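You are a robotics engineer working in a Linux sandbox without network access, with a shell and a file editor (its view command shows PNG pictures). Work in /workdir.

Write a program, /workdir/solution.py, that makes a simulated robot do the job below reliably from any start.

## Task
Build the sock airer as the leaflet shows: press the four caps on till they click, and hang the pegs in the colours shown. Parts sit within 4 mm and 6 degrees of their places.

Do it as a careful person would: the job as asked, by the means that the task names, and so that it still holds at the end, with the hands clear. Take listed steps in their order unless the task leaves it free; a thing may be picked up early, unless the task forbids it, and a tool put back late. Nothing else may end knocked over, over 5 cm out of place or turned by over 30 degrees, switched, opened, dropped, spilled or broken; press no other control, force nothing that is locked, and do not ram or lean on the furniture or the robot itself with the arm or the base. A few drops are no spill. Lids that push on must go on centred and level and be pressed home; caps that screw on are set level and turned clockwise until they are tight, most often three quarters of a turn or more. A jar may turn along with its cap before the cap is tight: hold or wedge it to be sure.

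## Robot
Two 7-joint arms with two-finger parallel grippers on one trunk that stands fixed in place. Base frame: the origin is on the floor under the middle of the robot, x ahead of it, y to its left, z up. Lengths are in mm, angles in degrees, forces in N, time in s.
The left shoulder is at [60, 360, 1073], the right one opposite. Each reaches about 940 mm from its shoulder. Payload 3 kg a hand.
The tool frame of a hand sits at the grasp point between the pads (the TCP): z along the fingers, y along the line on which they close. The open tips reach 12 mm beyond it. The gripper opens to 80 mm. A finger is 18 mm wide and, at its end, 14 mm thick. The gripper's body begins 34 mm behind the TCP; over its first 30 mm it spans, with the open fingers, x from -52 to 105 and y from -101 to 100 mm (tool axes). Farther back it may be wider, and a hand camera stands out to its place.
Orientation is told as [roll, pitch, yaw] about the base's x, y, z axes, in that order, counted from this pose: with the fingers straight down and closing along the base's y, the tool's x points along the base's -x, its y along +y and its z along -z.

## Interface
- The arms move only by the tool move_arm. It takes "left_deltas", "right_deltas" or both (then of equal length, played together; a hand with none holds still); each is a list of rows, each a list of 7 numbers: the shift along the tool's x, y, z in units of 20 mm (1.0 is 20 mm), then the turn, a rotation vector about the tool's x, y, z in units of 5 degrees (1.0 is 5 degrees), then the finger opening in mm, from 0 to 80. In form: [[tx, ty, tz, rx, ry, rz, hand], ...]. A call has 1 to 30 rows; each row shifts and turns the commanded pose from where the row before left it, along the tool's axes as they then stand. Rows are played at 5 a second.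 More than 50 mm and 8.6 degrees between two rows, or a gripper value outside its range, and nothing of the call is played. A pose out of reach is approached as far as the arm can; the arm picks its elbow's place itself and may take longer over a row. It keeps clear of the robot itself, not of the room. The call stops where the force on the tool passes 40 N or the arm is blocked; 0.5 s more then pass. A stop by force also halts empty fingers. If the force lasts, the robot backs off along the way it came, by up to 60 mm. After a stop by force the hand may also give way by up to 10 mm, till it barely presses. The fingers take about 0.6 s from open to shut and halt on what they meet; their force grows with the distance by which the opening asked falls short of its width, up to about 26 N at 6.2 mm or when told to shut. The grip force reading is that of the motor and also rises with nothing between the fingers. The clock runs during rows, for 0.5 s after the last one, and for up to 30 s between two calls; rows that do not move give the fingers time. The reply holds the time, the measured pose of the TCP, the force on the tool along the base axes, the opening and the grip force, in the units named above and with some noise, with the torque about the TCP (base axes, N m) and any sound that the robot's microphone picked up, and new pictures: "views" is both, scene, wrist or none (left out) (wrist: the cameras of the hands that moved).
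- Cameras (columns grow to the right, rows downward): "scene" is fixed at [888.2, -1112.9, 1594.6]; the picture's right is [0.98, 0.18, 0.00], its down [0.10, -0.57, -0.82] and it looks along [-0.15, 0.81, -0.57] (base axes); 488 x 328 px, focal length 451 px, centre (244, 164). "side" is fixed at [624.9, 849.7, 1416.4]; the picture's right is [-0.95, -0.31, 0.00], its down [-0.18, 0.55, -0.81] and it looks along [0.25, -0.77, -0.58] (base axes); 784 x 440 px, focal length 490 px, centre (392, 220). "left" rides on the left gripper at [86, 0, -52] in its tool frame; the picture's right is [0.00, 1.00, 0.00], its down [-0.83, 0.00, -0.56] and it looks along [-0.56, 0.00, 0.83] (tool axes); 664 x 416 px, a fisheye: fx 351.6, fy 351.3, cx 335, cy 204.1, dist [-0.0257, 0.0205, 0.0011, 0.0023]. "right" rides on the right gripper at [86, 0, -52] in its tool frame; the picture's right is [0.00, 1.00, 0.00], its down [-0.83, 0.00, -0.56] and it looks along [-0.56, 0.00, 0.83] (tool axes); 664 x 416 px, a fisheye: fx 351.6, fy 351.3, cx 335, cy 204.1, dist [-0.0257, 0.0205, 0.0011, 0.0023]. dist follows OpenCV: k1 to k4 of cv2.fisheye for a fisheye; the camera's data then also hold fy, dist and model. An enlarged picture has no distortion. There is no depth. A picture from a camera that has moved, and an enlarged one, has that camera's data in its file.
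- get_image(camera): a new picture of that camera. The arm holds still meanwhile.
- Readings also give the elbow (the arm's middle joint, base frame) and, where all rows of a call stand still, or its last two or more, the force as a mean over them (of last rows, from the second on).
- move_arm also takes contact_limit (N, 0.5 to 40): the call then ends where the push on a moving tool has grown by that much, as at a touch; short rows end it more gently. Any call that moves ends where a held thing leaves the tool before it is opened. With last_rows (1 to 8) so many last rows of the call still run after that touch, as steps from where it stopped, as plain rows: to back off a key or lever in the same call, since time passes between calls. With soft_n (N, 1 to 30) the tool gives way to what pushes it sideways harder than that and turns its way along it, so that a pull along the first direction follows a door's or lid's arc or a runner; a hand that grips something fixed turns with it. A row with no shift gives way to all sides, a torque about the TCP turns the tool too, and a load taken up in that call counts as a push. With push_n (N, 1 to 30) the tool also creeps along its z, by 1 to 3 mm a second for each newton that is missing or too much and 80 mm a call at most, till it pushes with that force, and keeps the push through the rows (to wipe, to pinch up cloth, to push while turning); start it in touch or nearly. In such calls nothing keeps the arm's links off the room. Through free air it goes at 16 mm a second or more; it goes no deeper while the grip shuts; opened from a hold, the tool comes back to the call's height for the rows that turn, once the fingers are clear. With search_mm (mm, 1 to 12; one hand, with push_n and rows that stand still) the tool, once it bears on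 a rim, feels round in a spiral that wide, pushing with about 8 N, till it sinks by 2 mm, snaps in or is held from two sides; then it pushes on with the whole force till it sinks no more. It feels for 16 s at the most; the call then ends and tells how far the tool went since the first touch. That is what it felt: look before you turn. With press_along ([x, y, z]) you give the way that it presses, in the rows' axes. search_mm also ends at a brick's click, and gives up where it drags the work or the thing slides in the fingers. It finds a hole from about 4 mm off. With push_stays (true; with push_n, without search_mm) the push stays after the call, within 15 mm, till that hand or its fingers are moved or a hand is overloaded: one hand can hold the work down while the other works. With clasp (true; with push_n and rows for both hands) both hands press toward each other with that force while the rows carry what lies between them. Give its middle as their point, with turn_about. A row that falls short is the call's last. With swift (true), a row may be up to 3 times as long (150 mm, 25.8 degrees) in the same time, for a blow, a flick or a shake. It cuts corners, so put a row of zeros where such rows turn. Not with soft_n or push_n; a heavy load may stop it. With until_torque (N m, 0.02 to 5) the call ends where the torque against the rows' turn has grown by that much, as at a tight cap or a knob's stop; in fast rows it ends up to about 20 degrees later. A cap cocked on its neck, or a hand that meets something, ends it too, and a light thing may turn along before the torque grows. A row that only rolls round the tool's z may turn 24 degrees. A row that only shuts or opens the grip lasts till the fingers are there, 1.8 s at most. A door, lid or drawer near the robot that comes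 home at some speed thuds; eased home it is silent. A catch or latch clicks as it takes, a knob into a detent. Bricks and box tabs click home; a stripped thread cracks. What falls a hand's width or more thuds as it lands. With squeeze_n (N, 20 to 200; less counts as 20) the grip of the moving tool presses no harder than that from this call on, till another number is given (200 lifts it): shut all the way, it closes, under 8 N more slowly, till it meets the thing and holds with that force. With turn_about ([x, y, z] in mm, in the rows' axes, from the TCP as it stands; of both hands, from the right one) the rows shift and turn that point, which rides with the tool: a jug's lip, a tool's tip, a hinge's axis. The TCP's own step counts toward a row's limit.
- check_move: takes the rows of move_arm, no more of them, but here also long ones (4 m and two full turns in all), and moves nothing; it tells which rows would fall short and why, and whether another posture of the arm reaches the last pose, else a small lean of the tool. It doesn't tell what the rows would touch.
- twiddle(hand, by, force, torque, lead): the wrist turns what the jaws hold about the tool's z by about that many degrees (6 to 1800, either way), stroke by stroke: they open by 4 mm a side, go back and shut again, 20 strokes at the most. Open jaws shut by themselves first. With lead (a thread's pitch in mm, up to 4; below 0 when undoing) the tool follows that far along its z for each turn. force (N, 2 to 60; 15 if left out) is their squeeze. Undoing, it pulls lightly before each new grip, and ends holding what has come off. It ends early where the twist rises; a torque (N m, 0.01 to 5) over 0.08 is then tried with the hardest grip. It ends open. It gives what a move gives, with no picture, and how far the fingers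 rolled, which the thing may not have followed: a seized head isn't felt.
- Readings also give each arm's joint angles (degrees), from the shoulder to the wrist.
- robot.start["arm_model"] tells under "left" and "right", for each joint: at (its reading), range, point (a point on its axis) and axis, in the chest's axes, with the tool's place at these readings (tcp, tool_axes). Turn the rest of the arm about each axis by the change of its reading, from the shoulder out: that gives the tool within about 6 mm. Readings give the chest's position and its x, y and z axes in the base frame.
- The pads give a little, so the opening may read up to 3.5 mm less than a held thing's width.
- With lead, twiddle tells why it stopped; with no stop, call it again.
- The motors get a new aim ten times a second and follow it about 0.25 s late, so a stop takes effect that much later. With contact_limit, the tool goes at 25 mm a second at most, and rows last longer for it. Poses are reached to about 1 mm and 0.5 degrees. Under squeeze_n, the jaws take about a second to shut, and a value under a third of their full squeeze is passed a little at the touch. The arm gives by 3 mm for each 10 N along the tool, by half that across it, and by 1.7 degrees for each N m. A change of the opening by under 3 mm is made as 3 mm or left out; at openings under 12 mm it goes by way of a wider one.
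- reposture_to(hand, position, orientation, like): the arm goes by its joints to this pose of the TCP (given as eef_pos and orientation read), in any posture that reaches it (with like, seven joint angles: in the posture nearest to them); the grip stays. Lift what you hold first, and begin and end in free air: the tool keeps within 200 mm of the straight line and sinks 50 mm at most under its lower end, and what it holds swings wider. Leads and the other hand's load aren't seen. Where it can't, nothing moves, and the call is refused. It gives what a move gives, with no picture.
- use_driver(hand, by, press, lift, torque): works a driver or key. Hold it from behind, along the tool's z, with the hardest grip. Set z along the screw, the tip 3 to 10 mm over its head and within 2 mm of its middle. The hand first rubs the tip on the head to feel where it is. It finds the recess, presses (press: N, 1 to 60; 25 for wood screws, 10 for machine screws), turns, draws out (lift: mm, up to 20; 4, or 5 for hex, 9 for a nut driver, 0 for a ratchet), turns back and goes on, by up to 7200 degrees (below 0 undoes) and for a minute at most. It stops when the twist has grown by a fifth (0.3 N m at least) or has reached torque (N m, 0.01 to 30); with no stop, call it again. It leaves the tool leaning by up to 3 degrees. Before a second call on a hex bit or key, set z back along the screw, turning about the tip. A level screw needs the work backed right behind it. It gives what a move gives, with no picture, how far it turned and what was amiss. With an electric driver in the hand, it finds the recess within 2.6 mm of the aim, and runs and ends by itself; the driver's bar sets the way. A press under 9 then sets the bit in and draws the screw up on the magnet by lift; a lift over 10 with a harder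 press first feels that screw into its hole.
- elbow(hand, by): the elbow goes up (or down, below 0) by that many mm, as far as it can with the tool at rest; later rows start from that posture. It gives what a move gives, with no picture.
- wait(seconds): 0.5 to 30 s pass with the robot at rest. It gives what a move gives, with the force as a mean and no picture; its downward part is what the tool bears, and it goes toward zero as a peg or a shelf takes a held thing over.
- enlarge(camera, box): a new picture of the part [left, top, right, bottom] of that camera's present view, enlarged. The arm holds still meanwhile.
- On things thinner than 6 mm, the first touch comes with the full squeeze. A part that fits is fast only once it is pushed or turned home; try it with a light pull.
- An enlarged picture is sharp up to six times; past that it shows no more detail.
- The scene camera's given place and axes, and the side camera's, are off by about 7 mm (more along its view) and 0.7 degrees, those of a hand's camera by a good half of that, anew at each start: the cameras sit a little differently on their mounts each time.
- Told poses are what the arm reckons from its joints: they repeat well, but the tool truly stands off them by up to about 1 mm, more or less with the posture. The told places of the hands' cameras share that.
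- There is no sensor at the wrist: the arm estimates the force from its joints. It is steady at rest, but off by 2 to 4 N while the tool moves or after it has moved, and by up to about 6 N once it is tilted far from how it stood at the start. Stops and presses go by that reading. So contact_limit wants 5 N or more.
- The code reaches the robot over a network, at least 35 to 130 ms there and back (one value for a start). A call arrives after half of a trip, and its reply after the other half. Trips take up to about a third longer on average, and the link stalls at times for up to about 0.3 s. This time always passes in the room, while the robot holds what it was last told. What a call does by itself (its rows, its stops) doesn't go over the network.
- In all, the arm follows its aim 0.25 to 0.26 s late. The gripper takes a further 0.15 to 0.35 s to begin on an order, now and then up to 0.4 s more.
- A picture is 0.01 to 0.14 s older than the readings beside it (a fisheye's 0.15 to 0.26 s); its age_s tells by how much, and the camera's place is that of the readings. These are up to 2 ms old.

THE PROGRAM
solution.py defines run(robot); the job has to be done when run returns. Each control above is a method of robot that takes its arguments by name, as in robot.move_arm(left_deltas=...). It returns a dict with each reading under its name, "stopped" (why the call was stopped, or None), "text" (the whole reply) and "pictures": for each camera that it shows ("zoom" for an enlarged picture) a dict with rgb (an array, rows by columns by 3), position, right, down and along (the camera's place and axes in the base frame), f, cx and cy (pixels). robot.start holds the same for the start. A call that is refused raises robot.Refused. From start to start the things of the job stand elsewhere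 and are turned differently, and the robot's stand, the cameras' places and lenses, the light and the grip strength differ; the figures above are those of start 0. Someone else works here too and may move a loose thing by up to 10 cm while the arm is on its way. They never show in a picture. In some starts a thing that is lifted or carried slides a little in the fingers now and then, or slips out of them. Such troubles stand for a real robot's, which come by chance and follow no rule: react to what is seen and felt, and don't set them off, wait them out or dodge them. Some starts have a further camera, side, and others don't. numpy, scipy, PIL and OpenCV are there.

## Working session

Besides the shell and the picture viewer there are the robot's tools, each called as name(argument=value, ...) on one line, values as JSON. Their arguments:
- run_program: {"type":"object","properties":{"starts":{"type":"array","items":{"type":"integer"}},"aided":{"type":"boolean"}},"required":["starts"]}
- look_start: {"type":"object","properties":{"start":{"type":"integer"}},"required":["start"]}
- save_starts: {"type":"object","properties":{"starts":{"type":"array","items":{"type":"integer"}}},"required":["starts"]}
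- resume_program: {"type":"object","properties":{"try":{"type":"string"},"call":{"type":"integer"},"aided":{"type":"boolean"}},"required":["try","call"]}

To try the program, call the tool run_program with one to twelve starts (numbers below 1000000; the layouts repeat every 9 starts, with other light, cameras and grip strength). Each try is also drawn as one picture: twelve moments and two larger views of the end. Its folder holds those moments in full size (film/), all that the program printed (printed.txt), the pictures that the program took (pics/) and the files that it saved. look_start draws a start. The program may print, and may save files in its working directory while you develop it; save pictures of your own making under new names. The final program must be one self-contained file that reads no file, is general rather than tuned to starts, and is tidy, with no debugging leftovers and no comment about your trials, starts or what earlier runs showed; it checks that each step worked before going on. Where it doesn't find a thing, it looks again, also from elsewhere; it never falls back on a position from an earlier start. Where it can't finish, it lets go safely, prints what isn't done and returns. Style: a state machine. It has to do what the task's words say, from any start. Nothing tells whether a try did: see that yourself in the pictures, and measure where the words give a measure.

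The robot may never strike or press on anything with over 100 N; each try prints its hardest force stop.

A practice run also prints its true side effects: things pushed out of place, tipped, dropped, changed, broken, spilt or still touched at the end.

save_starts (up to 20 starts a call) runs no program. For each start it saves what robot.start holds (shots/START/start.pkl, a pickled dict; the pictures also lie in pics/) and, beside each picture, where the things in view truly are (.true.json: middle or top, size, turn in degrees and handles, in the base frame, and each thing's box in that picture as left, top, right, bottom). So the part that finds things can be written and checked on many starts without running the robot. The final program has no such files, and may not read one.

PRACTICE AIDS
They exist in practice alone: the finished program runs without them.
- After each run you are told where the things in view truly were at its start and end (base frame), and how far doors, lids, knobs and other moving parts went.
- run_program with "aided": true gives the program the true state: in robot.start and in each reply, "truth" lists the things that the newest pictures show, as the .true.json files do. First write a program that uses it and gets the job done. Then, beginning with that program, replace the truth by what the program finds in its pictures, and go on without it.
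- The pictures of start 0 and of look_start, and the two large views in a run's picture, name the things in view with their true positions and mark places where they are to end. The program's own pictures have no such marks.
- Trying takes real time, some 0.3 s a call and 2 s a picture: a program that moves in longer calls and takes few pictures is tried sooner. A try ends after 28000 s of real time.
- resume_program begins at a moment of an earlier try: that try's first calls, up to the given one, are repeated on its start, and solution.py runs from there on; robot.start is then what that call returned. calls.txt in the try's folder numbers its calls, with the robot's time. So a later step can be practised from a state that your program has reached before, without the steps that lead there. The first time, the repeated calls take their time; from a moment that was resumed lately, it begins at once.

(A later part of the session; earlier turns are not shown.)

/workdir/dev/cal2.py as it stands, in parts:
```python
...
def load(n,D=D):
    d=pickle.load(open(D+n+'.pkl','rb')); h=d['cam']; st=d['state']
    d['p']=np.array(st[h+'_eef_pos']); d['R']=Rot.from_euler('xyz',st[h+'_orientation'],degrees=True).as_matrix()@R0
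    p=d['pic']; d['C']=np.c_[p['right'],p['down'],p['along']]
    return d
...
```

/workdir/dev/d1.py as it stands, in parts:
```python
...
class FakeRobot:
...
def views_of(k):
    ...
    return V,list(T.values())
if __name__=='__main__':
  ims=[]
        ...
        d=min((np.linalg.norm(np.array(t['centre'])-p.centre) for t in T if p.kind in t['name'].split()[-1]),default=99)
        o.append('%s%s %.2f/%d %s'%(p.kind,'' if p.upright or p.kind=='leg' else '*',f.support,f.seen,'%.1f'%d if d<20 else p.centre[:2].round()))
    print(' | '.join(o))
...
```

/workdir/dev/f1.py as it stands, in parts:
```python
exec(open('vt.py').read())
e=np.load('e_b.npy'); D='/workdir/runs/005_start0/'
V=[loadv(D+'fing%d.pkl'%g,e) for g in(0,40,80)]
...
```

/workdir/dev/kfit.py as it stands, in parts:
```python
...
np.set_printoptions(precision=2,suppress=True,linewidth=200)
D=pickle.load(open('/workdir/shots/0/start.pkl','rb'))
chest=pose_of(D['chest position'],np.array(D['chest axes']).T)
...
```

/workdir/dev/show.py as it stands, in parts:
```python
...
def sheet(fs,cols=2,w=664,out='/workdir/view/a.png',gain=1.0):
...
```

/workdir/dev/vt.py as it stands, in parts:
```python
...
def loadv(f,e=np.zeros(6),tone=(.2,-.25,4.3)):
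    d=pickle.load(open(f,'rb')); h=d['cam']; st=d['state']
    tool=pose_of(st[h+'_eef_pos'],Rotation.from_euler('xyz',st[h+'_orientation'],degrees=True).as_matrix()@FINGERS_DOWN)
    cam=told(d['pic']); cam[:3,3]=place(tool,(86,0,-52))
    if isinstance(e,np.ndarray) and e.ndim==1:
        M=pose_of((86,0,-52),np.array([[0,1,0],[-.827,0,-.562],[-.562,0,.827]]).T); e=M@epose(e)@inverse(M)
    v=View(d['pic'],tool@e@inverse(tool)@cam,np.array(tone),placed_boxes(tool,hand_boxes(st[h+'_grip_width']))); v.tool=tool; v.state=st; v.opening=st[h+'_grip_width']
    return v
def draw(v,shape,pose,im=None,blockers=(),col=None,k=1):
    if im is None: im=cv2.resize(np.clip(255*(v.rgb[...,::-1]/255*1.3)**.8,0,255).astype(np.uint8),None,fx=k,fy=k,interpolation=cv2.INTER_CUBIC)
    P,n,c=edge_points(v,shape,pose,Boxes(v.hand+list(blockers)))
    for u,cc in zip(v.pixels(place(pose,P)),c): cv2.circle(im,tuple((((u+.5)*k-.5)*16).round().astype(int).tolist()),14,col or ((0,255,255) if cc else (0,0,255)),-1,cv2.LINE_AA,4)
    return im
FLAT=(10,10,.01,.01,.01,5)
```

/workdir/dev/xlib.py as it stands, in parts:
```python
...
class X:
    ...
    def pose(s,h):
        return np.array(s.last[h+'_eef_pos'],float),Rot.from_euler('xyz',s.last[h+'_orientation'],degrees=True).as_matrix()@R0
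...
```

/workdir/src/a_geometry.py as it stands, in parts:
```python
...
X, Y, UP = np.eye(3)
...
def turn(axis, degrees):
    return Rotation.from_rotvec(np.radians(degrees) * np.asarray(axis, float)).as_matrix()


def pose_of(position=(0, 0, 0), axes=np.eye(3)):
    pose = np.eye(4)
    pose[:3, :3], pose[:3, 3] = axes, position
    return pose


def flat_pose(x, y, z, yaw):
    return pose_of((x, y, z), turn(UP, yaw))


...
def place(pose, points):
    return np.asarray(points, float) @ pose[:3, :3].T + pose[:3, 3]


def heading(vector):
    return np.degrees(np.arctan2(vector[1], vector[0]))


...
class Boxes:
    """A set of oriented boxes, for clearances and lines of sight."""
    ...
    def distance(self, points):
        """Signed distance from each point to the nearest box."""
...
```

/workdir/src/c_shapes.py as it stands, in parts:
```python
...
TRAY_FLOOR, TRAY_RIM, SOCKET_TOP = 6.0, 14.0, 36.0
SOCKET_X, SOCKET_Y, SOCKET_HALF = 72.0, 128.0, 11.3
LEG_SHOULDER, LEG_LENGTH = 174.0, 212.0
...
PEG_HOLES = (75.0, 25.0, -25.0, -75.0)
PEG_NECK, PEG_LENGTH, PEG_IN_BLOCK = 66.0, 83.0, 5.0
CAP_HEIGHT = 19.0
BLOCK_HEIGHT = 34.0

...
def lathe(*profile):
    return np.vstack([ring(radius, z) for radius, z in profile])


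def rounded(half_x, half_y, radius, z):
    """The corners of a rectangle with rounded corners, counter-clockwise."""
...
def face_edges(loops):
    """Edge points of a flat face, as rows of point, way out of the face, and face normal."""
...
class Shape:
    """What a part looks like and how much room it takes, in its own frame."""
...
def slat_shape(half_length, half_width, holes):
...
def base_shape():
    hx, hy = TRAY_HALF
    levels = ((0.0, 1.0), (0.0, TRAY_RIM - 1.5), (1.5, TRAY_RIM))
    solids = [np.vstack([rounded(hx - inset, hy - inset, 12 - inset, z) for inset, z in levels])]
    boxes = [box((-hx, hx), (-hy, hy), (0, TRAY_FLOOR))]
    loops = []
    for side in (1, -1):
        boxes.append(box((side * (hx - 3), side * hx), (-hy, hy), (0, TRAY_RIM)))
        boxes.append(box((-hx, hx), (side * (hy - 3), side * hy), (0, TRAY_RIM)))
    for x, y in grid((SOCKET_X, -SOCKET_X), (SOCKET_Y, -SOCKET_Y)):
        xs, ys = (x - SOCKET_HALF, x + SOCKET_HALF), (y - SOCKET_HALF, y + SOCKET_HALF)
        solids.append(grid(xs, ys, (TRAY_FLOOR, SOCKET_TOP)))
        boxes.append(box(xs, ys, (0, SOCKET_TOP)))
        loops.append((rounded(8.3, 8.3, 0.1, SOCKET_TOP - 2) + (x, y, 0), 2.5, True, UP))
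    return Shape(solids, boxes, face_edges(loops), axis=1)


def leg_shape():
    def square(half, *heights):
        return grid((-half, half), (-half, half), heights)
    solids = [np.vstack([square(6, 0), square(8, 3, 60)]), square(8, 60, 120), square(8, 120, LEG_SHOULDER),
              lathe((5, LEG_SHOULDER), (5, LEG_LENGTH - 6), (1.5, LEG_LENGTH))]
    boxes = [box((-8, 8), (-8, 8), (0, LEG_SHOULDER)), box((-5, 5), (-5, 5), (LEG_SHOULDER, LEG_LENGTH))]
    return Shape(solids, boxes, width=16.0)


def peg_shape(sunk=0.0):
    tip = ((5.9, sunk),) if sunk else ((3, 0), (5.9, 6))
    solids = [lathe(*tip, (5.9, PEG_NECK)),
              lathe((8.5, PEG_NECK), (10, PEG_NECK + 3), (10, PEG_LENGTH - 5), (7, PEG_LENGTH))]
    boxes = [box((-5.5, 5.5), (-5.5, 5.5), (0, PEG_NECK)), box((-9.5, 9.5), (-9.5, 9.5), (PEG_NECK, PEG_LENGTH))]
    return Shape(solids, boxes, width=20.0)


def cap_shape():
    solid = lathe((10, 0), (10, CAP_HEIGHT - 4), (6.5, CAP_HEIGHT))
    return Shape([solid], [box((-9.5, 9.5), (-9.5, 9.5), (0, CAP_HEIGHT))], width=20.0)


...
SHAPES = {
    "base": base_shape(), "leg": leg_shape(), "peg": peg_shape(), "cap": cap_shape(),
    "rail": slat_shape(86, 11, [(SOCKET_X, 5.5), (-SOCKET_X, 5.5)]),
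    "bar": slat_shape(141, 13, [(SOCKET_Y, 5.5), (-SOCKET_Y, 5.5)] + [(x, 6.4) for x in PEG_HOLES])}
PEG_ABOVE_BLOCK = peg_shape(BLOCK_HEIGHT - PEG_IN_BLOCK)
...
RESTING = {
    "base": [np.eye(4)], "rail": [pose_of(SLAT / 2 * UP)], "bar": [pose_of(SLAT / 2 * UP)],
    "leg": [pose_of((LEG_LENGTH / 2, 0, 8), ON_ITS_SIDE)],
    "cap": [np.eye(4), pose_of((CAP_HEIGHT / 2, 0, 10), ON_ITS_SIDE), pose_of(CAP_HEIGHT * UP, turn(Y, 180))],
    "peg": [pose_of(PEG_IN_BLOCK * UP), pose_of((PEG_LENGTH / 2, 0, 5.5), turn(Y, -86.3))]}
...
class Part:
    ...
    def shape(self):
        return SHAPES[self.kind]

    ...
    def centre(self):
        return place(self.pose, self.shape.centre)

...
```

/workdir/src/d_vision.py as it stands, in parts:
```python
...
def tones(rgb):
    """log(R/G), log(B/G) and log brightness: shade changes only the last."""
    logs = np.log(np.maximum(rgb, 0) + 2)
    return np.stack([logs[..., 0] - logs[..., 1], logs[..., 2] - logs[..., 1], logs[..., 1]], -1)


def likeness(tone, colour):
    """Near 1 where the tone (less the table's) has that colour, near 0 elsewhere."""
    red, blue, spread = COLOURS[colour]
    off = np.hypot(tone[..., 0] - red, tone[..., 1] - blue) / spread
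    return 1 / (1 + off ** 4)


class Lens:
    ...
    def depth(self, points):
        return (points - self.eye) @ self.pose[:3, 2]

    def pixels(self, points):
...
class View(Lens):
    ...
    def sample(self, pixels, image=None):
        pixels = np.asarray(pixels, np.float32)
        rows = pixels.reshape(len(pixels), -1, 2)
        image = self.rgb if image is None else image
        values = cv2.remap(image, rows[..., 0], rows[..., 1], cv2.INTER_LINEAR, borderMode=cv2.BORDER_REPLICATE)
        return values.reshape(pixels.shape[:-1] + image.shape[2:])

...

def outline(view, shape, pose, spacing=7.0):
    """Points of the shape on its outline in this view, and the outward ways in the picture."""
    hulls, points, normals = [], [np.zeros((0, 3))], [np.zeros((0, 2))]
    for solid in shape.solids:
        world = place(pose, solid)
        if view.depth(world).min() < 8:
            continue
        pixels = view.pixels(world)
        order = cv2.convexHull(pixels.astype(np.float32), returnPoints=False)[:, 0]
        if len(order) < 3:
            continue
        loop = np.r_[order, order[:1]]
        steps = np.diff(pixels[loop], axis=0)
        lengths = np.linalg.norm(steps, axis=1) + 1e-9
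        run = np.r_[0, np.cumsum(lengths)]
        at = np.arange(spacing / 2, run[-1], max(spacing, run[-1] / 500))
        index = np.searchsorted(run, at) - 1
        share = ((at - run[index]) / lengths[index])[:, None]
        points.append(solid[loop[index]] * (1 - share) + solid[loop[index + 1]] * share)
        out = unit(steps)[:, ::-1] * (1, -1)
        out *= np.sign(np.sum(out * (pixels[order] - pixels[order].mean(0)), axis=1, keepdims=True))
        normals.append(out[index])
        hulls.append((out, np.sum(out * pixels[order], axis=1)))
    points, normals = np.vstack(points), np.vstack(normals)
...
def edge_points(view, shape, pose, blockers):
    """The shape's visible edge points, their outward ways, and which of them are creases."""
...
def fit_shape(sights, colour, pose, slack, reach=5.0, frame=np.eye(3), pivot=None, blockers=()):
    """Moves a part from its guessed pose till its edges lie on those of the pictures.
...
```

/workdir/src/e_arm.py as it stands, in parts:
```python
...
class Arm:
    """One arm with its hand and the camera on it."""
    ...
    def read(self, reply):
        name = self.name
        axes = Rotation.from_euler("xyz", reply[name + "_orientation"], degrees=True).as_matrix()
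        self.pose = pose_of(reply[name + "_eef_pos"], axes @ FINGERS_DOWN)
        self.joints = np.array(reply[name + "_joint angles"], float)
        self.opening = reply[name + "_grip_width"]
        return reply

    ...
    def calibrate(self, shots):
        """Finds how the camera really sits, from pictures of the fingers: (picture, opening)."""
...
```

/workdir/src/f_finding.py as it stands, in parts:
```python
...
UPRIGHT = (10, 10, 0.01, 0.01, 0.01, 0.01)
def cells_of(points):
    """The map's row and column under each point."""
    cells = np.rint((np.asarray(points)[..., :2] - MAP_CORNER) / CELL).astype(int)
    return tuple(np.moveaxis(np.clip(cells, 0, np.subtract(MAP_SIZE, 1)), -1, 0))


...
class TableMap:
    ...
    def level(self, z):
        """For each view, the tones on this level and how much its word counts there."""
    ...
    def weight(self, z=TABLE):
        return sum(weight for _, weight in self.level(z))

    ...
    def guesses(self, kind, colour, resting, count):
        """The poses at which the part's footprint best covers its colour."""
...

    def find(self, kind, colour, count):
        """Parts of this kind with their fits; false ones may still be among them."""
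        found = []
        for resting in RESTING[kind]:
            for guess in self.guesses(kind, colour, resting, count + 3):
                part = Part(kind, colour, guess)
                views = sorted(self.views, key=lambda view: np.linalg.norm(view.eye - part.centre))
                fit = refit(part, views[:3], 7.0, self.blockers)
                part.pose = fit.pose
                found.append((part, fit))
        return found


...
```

View /workdir/view/a.png

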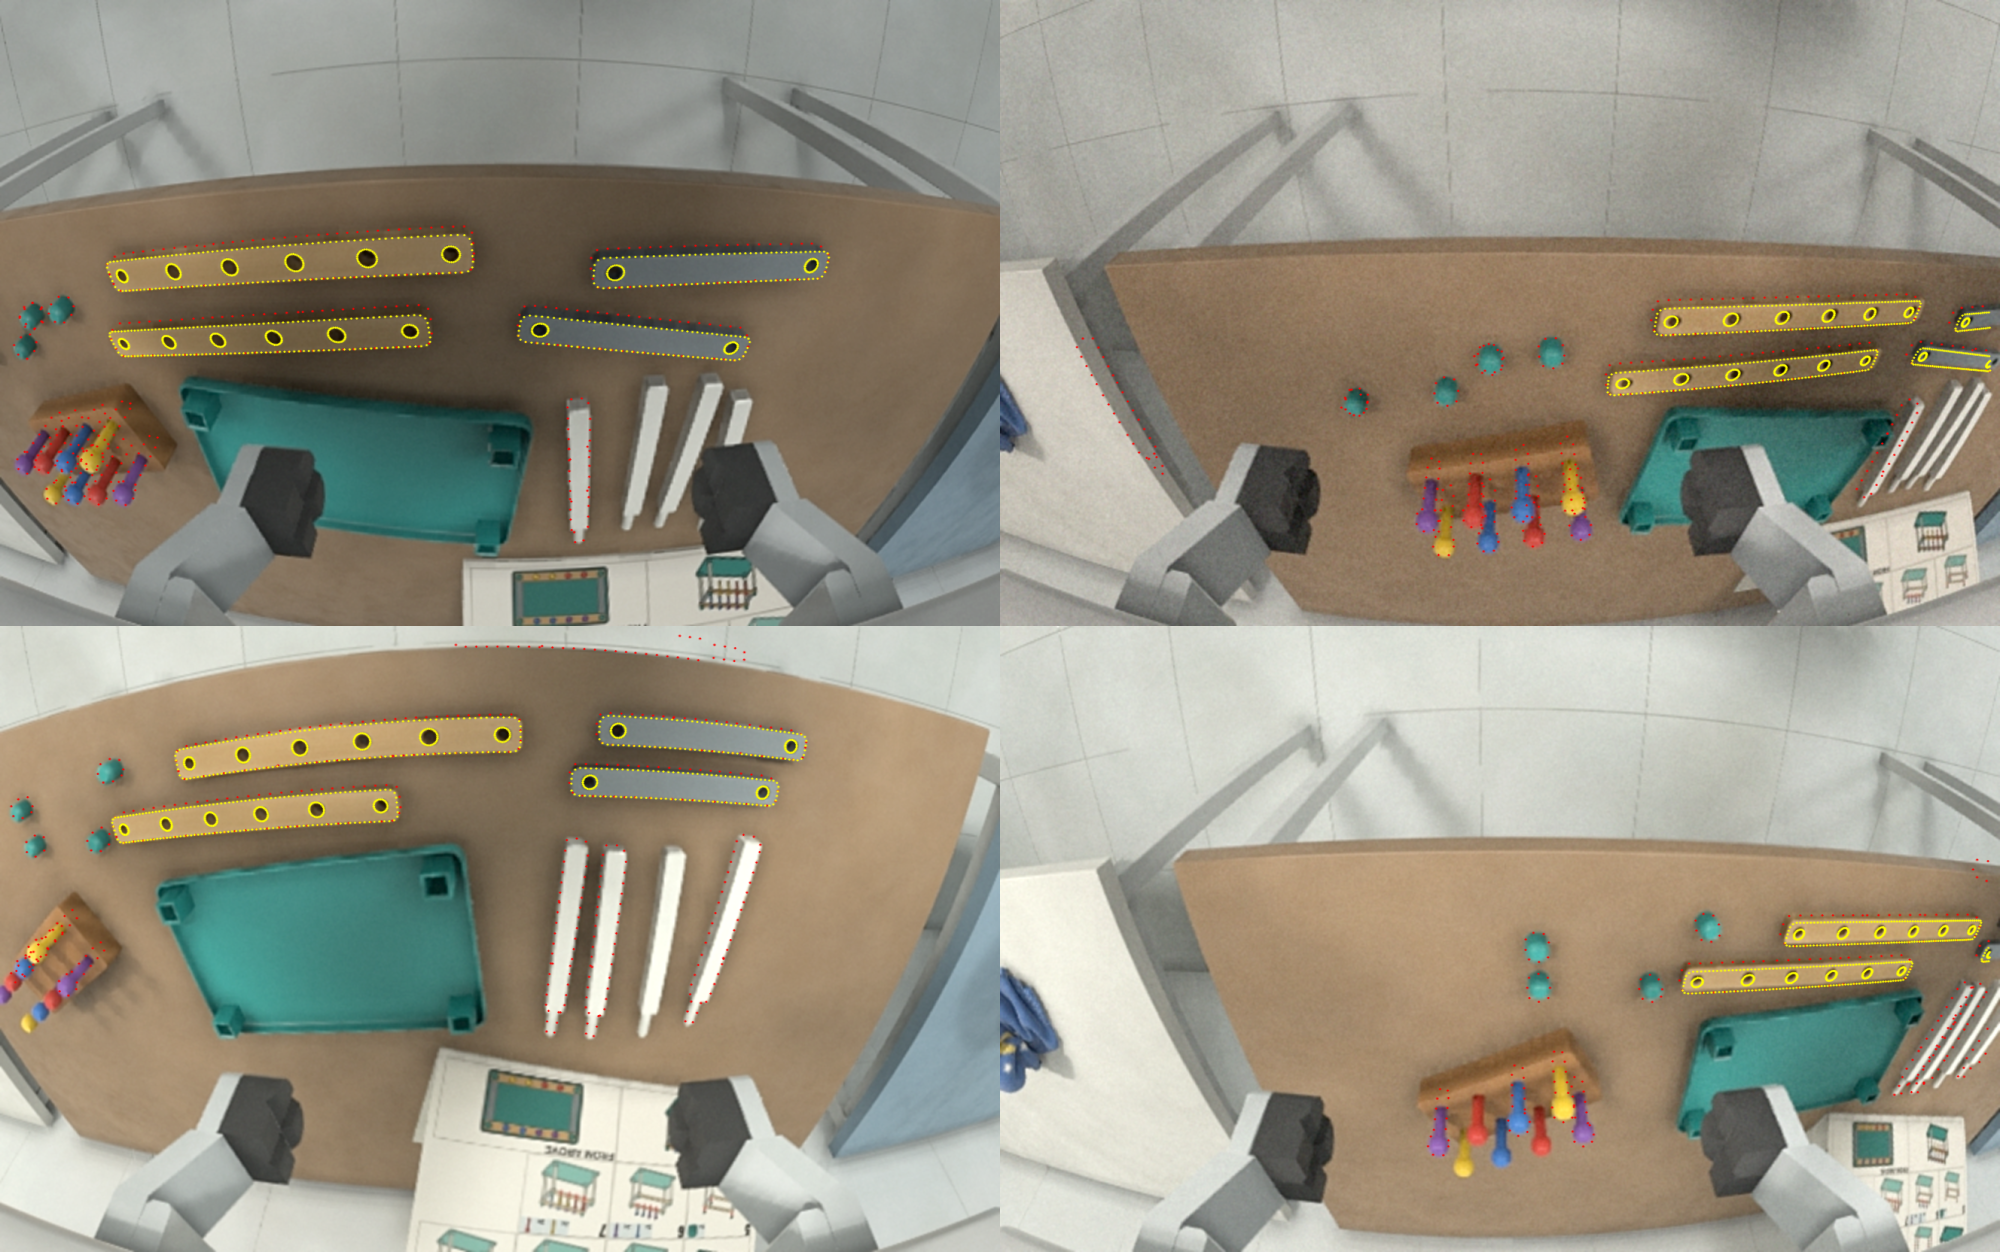

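```bash
cd /workdir/dev; cat > m3.py <<'EOF'
exec(open('d1.py').read().split("if __name__")[0])
st=pickle.load(open('/workdir/shots/0/start.pkl','rb'))
a=Arm(FakeRobot(st),'left'); a.calibrate([(a.picture,a.opening)]); EL=a.mount_error@pose_of(a.mount[:3,3]-(86,0,-52))
eb=np.load('e_b.npy'); D='/workdir/runs/005_start0/'
VL,_=views_of(0)
def L(n,D=D):
    h=pickle.load(open(D+n+'.pkl','rb'))['cam']
    return loadv(D+n+'.pkl',eb if h=='right' else EL,VL[h=='right'].table_tone)
def rect(v,O,U,W,ur,vr,s=12,grid=5,gain=1.8):
    a,b=np.meshgrid(np.arange(ur[0],ur[1],1/s),np.arange(vr[0],vr[1],1/s))
    P=np.array(O)+a[...,None]*np.array(U)+b[...,None]*np.array(W)
    im=np.clip(255*(v.sample(v.pixels(P))[...,::-1]/255.*gain)**.8,0,255).astype(np.uint8); g=im.copy()
    for u in range(int(np.ceil(ur[0]/grid))*grid,int(ur[1]),grid):
        x=int(round((u-ur[0])*s)); cv2.line(g,(x,0),(x,im.shape[0]),(255,255,255),1); cv2.putText(im,str(u),(x+2,12),0,.4,(0,255,255),1)
    for w in range(int(np.ceil(vr[0]/grid))*grid,int(vr[1]),grid):
        y=int(round((w-vr[0])*s)); cv2.line(g,(0,y),(im.shape[1],y),(255,255,255),1); cv2.putText(im,str(w),(2,y-2),0,.4,(0,255,255),1)
    return cv2.addWeighted(im,.8,g,.2,0)
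def go(names,kind,col,pose,slack,show=1,D=D,shape=None,reach=5):
    V=[L(n,D) for n in names]; shape=shape or SHAPES[kind]
    f=fit_shape([(v,shape) for v in V],col,pose,slack,reach); print(kind,f.pose[:3,3],heading(f.pose[:3,0]).round(2),'%.2f'%f.support,f.seen)
    for v in V[:show]: ims.append(draw(v,shape,f.pose))
    return f.pose
ims=[]
if __name__=='__main__':
    go(['sock0','sock1','cal0'],'base','teal',flat_pose(836,13,740,-7),FLAT,show=2)
    go(['peg0','peg1'],'peg','red',flat_pose(790,-304,745,0),UPRIGHT,shape=PEG_ABOVE_BLOCK)
    go(['cap0','cal0','cal5'],'cap','teal',flat_pose(664.5,-285.6,740,0),UPRIGHT)
    go(['rail0'],'rail','grey',flat_pose(624,291,746,93),FLAT)
    P=flat_pose(849,353,740,186)@RESTING['leg'][0]
    go(['pin0','foot0'],'leg','white',P,FLAT,show=2)
    go(['bar0'],'bar','wood',flat_pose(619,-12,746,92),FLAT)
    sheet(ims,4,500)
EOF
python3 m3.py
```

```text
base [836.42  13.02 740.  ] -6.71 0.47 324
peg [ 790.06 -302.    745.  ] -0.0 0.77 98
cap [ 663.04 -286.65  740.  ] 0.0 0.73 51
rail [622.96 290.92 746.  ] 92.95 0.93 213
leg [743.14 342.44 748.  ] 44.16 0.94 275
bar [618.31 -11.64 746.  ] 91.93 1.00 226
```

View /workdir/view/a.png

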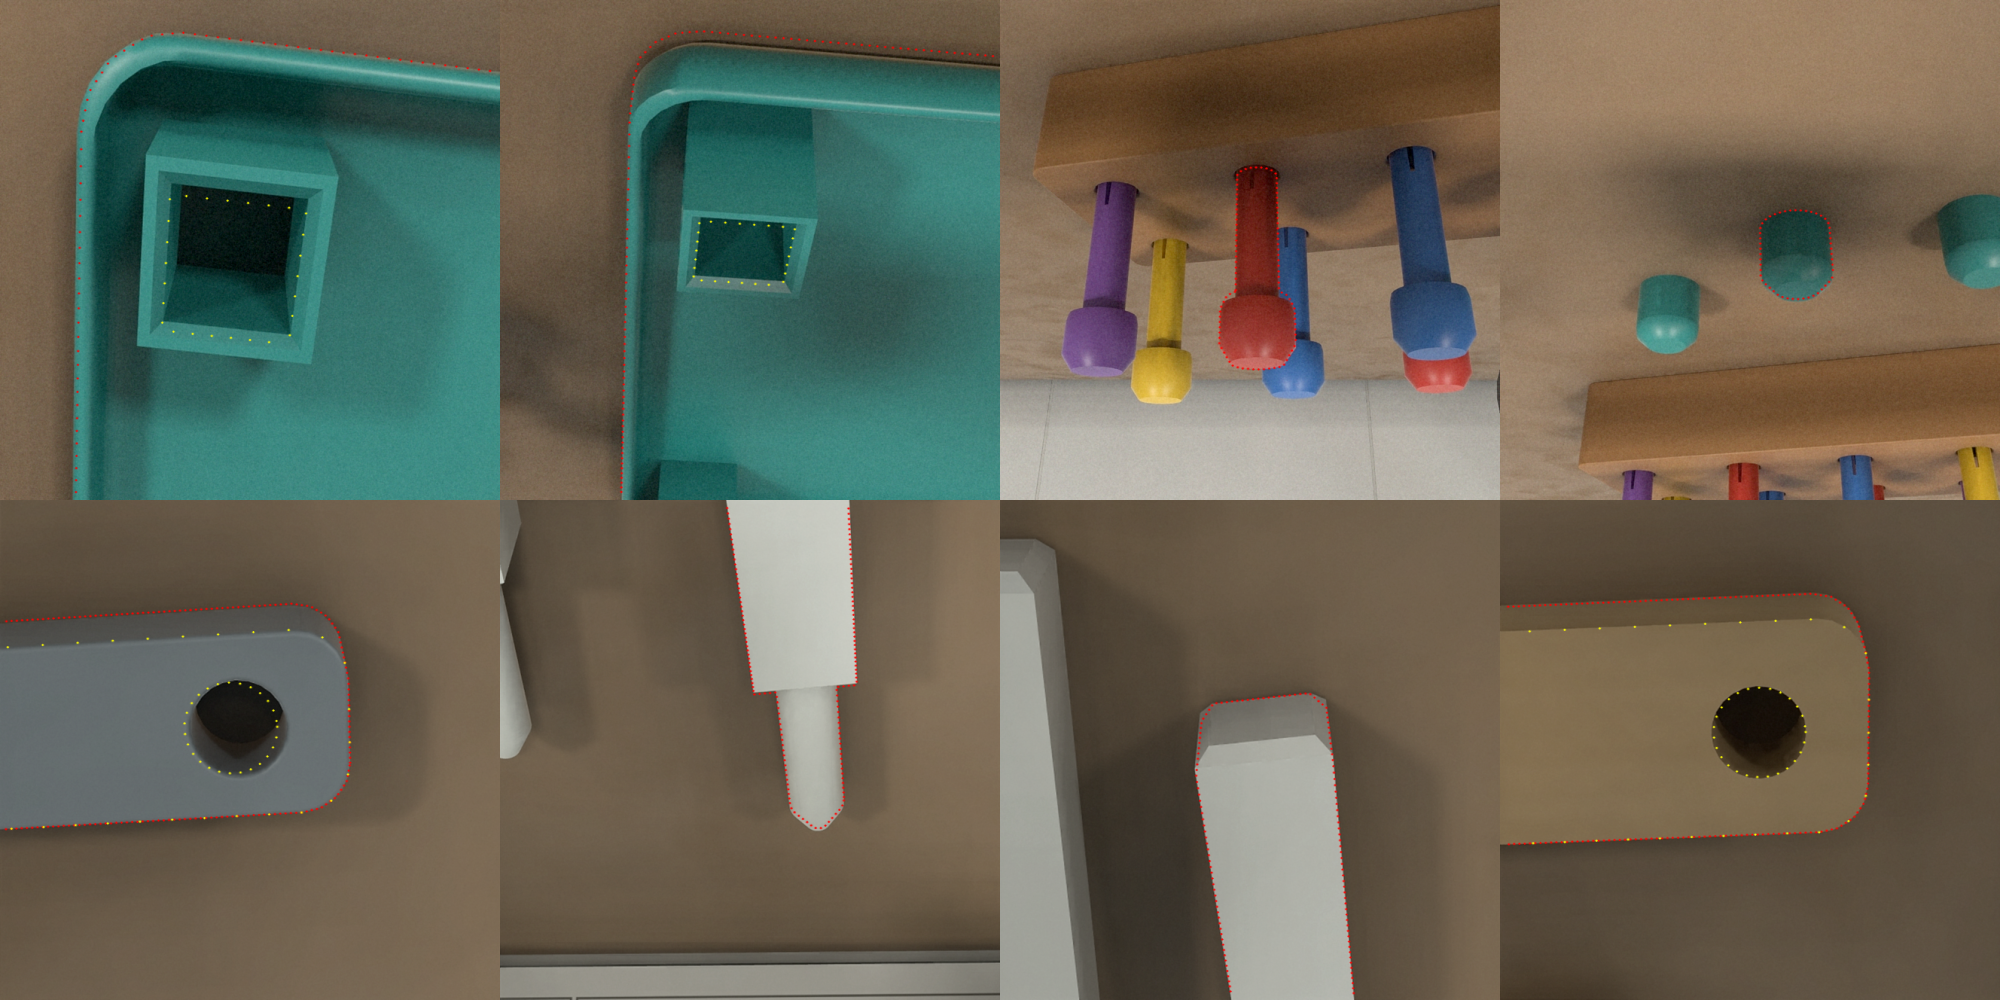

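```bash
cd /workdir/dev; cat > m4.py <<'EOF'
exec(open('m3.py').read().split("if __name__=='__main__':\n    go(")[0])
from scipy.optimize import minimize
def edge_map(v):
    g=cv2.GaussianBlur(np.log(v.rgb+4),(0,0),1.5)
    return cv2.Sobel(g,cv2.CV_32F,1,0,ksize=3)/8,cv2.Sobel(g,cv2.CV_32F,0,1,ksize=3)/8
def tune(build,x0,items,names,sp=3.0):
    """items: (views,pose,free pose dofs)"""
    E={id(v):edge_map(v) for V,_,_ in items for v in V}
    n=len(x0)
    def poses(x):
        k=n; out=[]
        for V,P,fr in items:
            d=np.zeros(4); d[list(fr)]=x[k:k+len(fr)]; k+=len(fr)
            out.append(pose_of(P[:3,3]+d[:3],turn(UP,d[3]*.3)@P[:3,:3]))
        return out
    def cost(x):
        S=build(*x[:n]); c=0
        for (V,_,_),P in zip(items,poses(x)):
            for v in V:
                p,nn,cr=edge_points(v,S,P,Boxes(v.hand))
                if len(p)<3: continue
                px=v.pixels(place(P,p)); gx,gy=(v.sample(px,e) for e in E[id(v)])
                c-=np.sqrt(np.linalg.norm(gx*nn[:,:1]+gy*nn[:,1:],axis=1)+1e-3).mean()*np.sqrt(len(p)).round(-0)**0
        return c
    x=np.r_[x0,np.zeros(sum(len(i[2]) for i in items))]; best=cost(x); rng=np.random.default_rng(0)
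    for step in(.8,.5,.3,.15,.08):
        for rep in range(4):
            ch=False
            for i in range(len(x)):
                for s in(step,-step,2*step,-2*step):
                    y=x.copy(); y[i]+=s; c=cost(y)
                    if c<best: x,best,ch=y,c,True
            if not ch: break
    print(dict(zip(names.split(),x[:n].round(2).tolist())),x[n:],best)
    S=build(*x[:n])
    for (V,_,_),P in zip(items,poses(x)):
        for v in V[:2]: ims.append(draw(v,S,P))
def base(hx,hy,r,i0,z1,z2,i2,z3):
    return Shape([np.vstack([rounded(hx-i,hy-i,r-i,z) for i,z in((i0,0),(i0*.4,z1),(0,z2),(i2,z3))])],[])
Pb=flat_pose(836.4,13,740,-6.7)
def sock(x,y,o,i,zi,zt):
    c=np.array((-x,-y,0))
    return Shape([],[],face_edges([(rounded(i,i,.1,zi)+c,1.,True,UP),(rounded(o,o,.1,zt)+c,1.,False,UP)]))
if __name__=='__main__':
  tune(base,[95,150,12,3,2,12,1.2,14],[([L(n) for n in('sock0','sock1','fing40','fing80','cal0','cal1','cal5','cal6','cal11')],Pb,(0,1,3))],'hx hy r i0 z1 z2 i2 z3')
  tune(sock,[73,128,11.3,8.3,33.5,36],[([L(n) for n in('sock0','sock1','cal0','cal2','cal6')],Pb,())],'x y o i zi zt')
  def peg(rs,n0,r0,z1,r1,z2,r2,top): return Shape([lathe((rs,31),(rs,n0)),lathe((r0,n0),(r1,z1),(r1,z2),(r2,top))],[])
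  tune(peg,[5.9,66,8.5,69,10,78,7,83],[([L('peg0')],flat_pose(790,-302,745,0),(0,1)),([L('peg1')],flat_pose(769,-215,745,0),(0,1))],'rs n0 r0 z1 r1 z2 r2 top')
  def cap(r,z1,r2,z2,r3,top): return Shape([lathe((r,0),(r,z1),(r2,z2),(r3,top))],[])
  tune(cap,[10,14,8.8,17,6.5,19],[([L(n) for n in('cap0','cal0','cal5','cal3','cal12')],flat_pose(663,-286.6,740,0),(0,1))],'r z1 r2 z2 r3 top')
  tune(lambda l,w,h,r:slat_shape(l,w,[(h,r)]),[86,11,73,5.8],[([L('rail0')],flat_pose(623,291,746,93),(0,1,3))],'l w h r')
  sheet(ims,4,500)
EOF
time python3 m4.py
```

```text
{'hx': 94.2, 'hy': 150.0, 'r': 10.25, 'i0': 3.7, 'z1': 2.3, 'z2': 12.95, 'i2': 0.4, 'z3': 17.35} [0.  0.  0.8] -3.560339932961257
{'x': 73.35, 'y': 127.85, 'o': 8.25, 'i': 8.22, 'zi': 34.3, 'zt': 34.25} [] -2.333670641902189
{'rs': 5.9, 'n0': 67.03, 'r0': 8.81, 'z1': 68.92, 'r1': 10.0, 'z2': 78.35, 'r2': 7.0, 'top': 82.85} [ 1.18  0.    0.23 -0.15] -0.9672365748023288
{'r': 9.77, 'z1': 15.78, 'r2': 8.15, 'z2': 17.8, 'r3': 6.91, 'top': 19.39} [-0.16 -0.07] -0.4406236598059532
{'l': 85.92, 'w': 10.85, 'h': 72.85, 'r': 5.72} [ 0.   0.  -0.3] -0.4162051157782723
real	0m13.829s
user	0m13.508s
sys	0m0.468s
```

View /workdir/view/a.png

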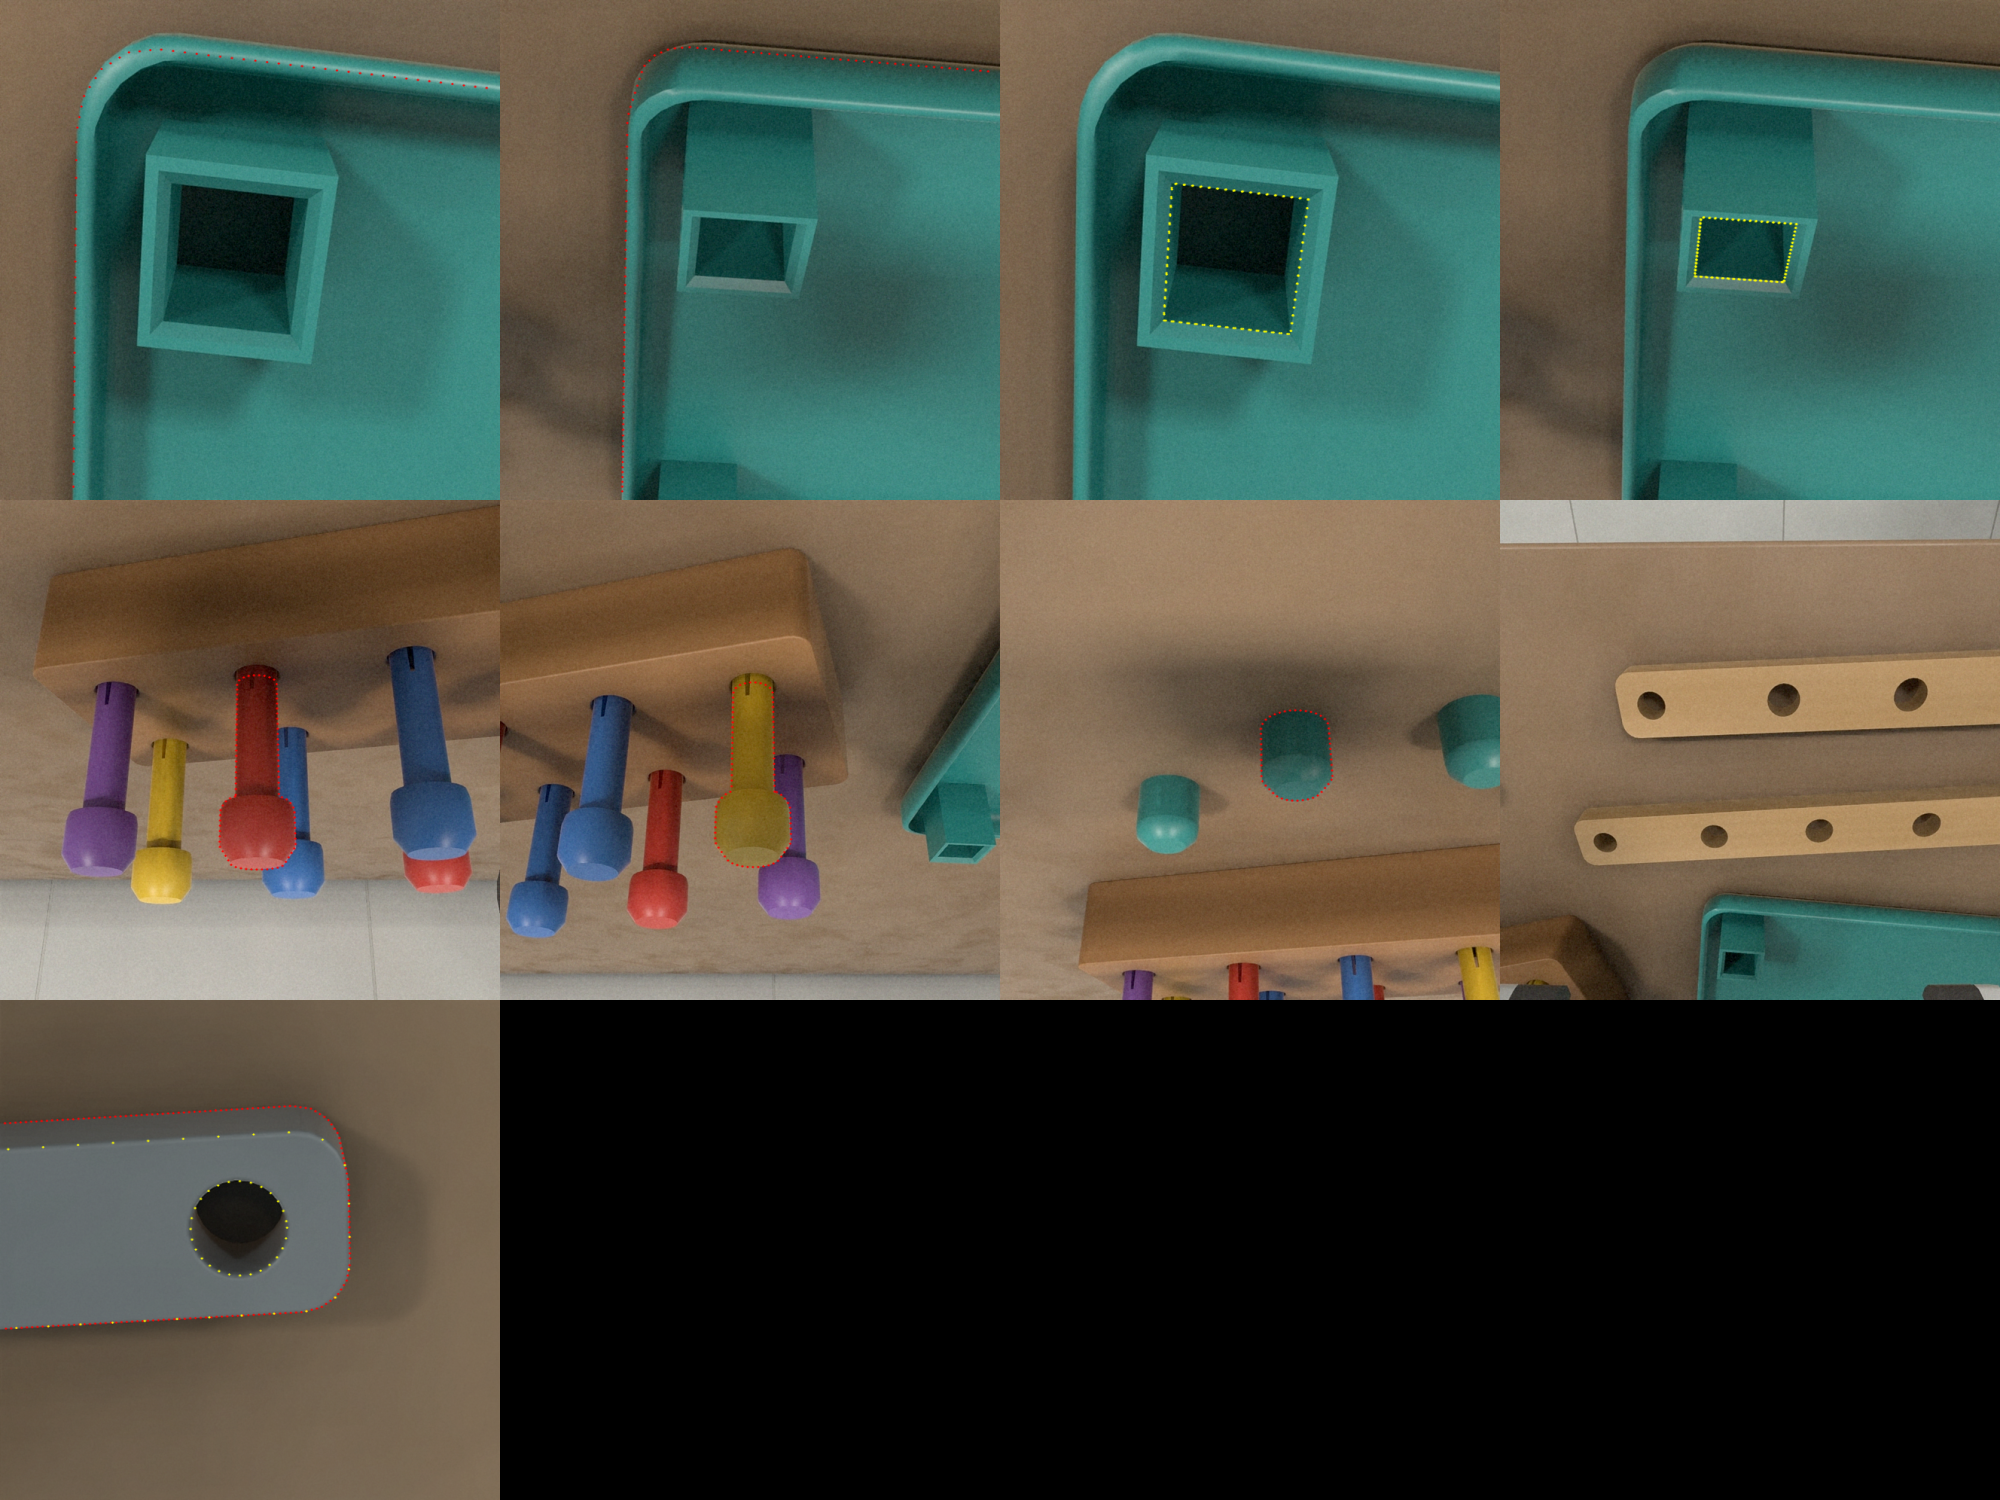

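```bash
cd /workdir; python3 - <<'EOF'
s=open('src/c_shapes.py').read()
s=s.replace("SOCKET_X, SOCKET_Y, SOCKET_HALF = 72.0,","SOCKET_X, SOCKET_Y, SOCKET_HALF = 73.0,")
s=s.replace("PEG_IN_BLOCK = 66.0,","PEG_IN_BLOCK = 67.0,").replace("CAP_HEIGHT = 19.0","CAP_HEIGHT = 19.5")
s=s.replace("levels = ((0.0, 1.0), (0.0, TRAY_RIM - 1.5), (1.5, TRAY_RIM))","levels = ((3.7, 0.0), (1.8, 2.0), (0.0, TRAY_RIM - 1.5), (1.0, TRAY_RIM))").replace("12 - inset, z)","11 - inset, z)")
s=s.replace("SOCKET_TOP - 2) + (x, y, 0), 2.5","SOCKET_TOP - 1.7) + (x, y, 0), 1.5")
s=s.replace("lathe((8.5, PEG_NECK), (10, PEG_NECK + 3), (10, PEG_LENGTH - 5)","lathe((8.8, PEG_NECK), (10, PEG_NECK + 2), (10, PEG_LENGTH - 4.6)")
s=s.replace("lathe((10, 0), (10, CAP_HEIGHT - 4), (6.5, CAP_HEIGHT))","lathe((9.9, 0), (9.9, CAP_HEIGHT - 4.2), (8.6, CAP_HEIGHT - 1.7), (6.7, CAP_HEIGHT))")
s=s.replace("[(SOCKET_X, 5.5), (-SOCKET_X, 5.5)]","[(SOCKET_X, 5.7), (-SOCKET_X, 5.7)]")
s=s.replace("(1.5, LEG_LENGTH))]","(1.9, LEG_LENGTH))]")
s=s.replace("BLOCK_HEIGHT = 34.0","BLOCK_HEIGHT = 32.0")
open('src/c_shapes.py','w').write(s)
s=open('src/d_vision.py').read()
s+='''

def coverage(view, shape, pose, colour, blockers=()):
    """How much more of the part's colour lies just within its outline than just beyond it."""
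    points, normals, is_crease = edge_points(view, shape, pose, Boxes(view.hand + list(blockers)))
    world, normals = place(pose, points[~is_crease]), normals[~is_crease]
    if len(world) < 5:
        return 0.0
    pixels, step = view.pixels(world), normals * (view.focus[0] / view.depth(world))[:, None]
    inside, outside = (likeness(tones(np.mean([view.sample(pixels + mm * step) for mm in band], axis=0))
                                - view.table_tone, colour) for band in ((-3, -4, -5), (3, 4, 5)))
    return float(np.mean(np.maximum(inside - outside, 0)))
'''
s=s.replace("def outline(view, shape, pose, spacing=7.0):","def outline(view, shape, pose, spacing=4.0):").replace("run[-1] / 500","run[-1] / 250")
open('src/d_vision.py','w').write(s)
s=open('src/f_finding.py').read()
a=s.index("    def find(self")
s=s[:a]+'''    def best_view(self, part):
        weights = [weight[cells_of(part.skin)].mean() for _, weight in self.level(round(part.centre[2] / 20) * 20)]
        return self.views[int(np.argmax(weights))]

    def find(self, kind, colour, count):
        """Parts of this kind, each with a mark for how sure it is; false ones may be among them."""
        found = []
        for resting in RESTING[kind]:
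            for guess in self.guesses(kind, colour, resting, count + 3):
                part = Part(kind, colour, guess)
                view = self.best_view(part)
                fit = refit(part, view, 7.0, self.blockers)
                part.pose = fit.pose
                cover = coverage(view, visible_shape(part), fit.pose, colour, self.blockers)
                found.append((part, (fit.support, cover, fit.seen)))
        return found


def visible_shape(part):
    return PEG_ABOVE_BLOCK if part.kind == "peg" and part.upright else part.shape


def refit(part, view, reach, blockers=()):
    """Fits a part that rests on the table or stands in the peg block."""
    slack = UPRIGHT if part.kind in ("cap", "peg") and abs(part.pose[2, 2]) > 0.9 else FLAT
    return fit_shape([(view, visible_shape(part))], part.colour, part.pose, slack, reach, blockers=blockers)


def overlap(a, b):
    """The larger share of either part that lies in the other."""
    return max(np.mean(Boxes(p.boxes).distance(q.skin) < 3) for p, q in ((a, b), (b, a)))


def distinct(found):
    """The surest parts that do not take up each other's room."""
    kept = []
    for part, mark in sorted(found, key=lambda item: -item[1][0]-item[1][1]):
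        if mark[0]+mark[1] > 0.7 and all(overlap(part, other) < 0.3 for other, _ in kept):
            kept.append((part, mark))
    return kept
'''
open('src/f_finding.py','w').write(s)
s=open('dev/d1.py').read()
s=s.replace("'%s%s %.2f/%d %s'%(p.kind,'' if p.upright or p.kind=='leg' else '*',f.support,f.seen,","'%s%s %.2f/%.2f/%d %s'%(p.kind,'' if p.upright or p.kind=='leg' else '*',*f,")
open('dev/d1.py','w').write(s)
EOF
cd dev; python3 d1.py 0 3 5 7
```

```text
start 0 5.3s 97
bar 0.88/0.57/460 2.4 | bar 0.92/0.38/444 2.7 | base 0.72/0.75/234 2.8 | cap* 1.00/0.90/15 [ 651. -235.] | cap 1.00/0.90/15 [ 661. -284.] | cap* 1.00/0.90/15 [ 695. -323.] | cap 1.00/0.90/14 [ 713. -407.] | leg 0.98/0.91/63 3.0 | leg 0.60/0.91/63 3.2 | leg 0.64/0.85/64 3.7 | leg 0.74/0.01/58 [ 758. -712.] | peg 1.00/0.93/22 5.8 | peg 0.96/0.88/24 5.5 | peg 0.96/0.87/25 [ 776. -256.] | peg 1.00/0.83/25 4.6 | peg 1.00/0.80/24 4.5 | peg 0.83/0.87/23 6.7 | peg* 0.89/0.70/18 [ 938. -344.] | peg* 0.77/0.65/22 [ 840. -201.] | peg* 0.64/0.76/22 [ 853. -253.] | peg* 0.59/0.75/22 [ 880. -357.] | peg 0.70/0.59/23 6.6 | peg* 0.59/0.66/22 [ 864. -304.] | peg* 0.58/0.58/12 [ 913. -515.] | peg* 0.44/0.59/18 [ 936. -291.] | peg 0.50/0.51/24 5.6 | peg* 0.47/0.50/17 [ 940. -176.] | rail 0.97/0.97/238 2.4 | rail 0.95/0.97/238 2.2
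start 3 3.7s 99
bar 0.88/0.69/454 1.2 | bar 0.88/0.68/435 1.6 | base 0.75/0.77/336 2.2 | cap* 1.00/0.90/15 [ 649. -330.] | cap 1.00/0.90/14 [ 693. -326.] | cap 1.00/0.90/14 [ 631. -182.] | cap 1.00/0.89/14 [ 696. -224.] | cap 0.60/0.39/10 [1087.  242.] | leg 0.97/0.92/75 1.4 | leg 0.83/0.91/75 1.4 | leg 0.70/0.91/73 2.1 | leg 0.59/0.92/70 2.2 | leg 0.59/0.59/68 [561. 256.] | leg 0.42/0.44/67 [1000.  224.] | peg 1.00/0.93/21 6.0 | peg 1.00/0.92/22 6.4 | peg 1.00/0.86/21 5.0 | peg 0.96/0.83/24 [ 802. -344.] | peg 0.88/0.87/24 5.0 | peg 0.96/0.78/23 5.8 | peg 0.95/0.77/21 5.8 | peg* 0.80/0.82/20 [ 895. -270.] | peg 0.81/0.78/21 6.7 | peg* 0.78/0.79/18 [ 976. -409.] | peg* 0.77/0.77/22 [ 871. -342.] | peg* 0.81/0.73/21 [ 896. -389.] | peg* 0.67/0.82/18 [ 949. -362.] | peg* 0.63/0.83/19 [ 923. -436.] | peg* 0.73/0.72/22 [ 844. -295.] | peg* 0.65/0.71/20 [ 922. -316.] | rail 0.91/0.96/230 1.4 | rail 0.85/0.96/229 2.0
start 5 3.7s 97
bar 0.87/0.72/446 0.4 | bar 0.86/0.72/447 0.3 | base 0.87/0.81/283 1.0 | cap* 1.00/0.90/14 [ 715. -223.] | cap* 1.00/0.90/15 [ 650. -271.] | cap 0.93/0.90/15 [ 608. -312.] | cap* 0.85/0.90/13 [ 716. -368.] | cap* 0.60/0.40/10 [1105.  259.] | leg 0.62/0.90/77 1.6 | leg 0.62/0.91/73 1.3 | leg 0.54/0.91/46 1.9 | leg 0.54/0.88/81 3.0 | peg 1.00/0.89/21 4.6 | peg 0.96/0.91/23 2.1 | peg 1.00/0.86/22 [ 829. -287.] | peg 0.95/0.85/22 4.7 | peg 0.90/0.88/21 2.8 | peg 0.91/0.79/22 2.2 | peg 0.95/0.74/21 3.9 | peg* 0.84/0.73/19 [ 947. -313.] | peg* 0.80/0.76/20 [ 919. -241.] | peg* 0.74/0.80/23 [ 849. -382.] | peg* 0.67/0.76/21 [ 896. -287.] | peg* 0.68/0.74/19 [ 966. -264.] | peg* 0.70/0.60/23 [ 871. -335.] | peg 0.57/0.63/21 3.6 | peg* 0.47/0.48/19 [ 941. -363.] | peg* 0.42/0.36/19 [ 933. -412.] | rail 0.86/0.96/244 1.7 | rail 0.81/0.96/244 1.6
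start 7 3.4s 59
bar 0.97/0.77/352 1.4 | bar 0.87/0.71/455 0.9 | base 0.80/0.80/325 2.0 | cap 1.00/0.90/9 [ 698. -195.] | cap* 1.00/0.80/12 [ 828. -220.] | cap* 0.89/0.84/9 [ 691. -200.] | cap* 0.50/0.64/12 [ 650. -365.] | cap* 0.55/0.41/11 [1107.  274.] | leg 0.84/0.93/80 0.7 | leg 0.84/0.92/80 0.9 | leg 0.76/0.93/79 0.9 | leg 0.77/0.89/82 1.6 | leg 0.50/0.48/82 [562. 489.] | leg 0.48/0.47/85 [561. -18.] | rail 0.94/0.96/262 0.9 | rail 0.81/0.96/254 1.3
```

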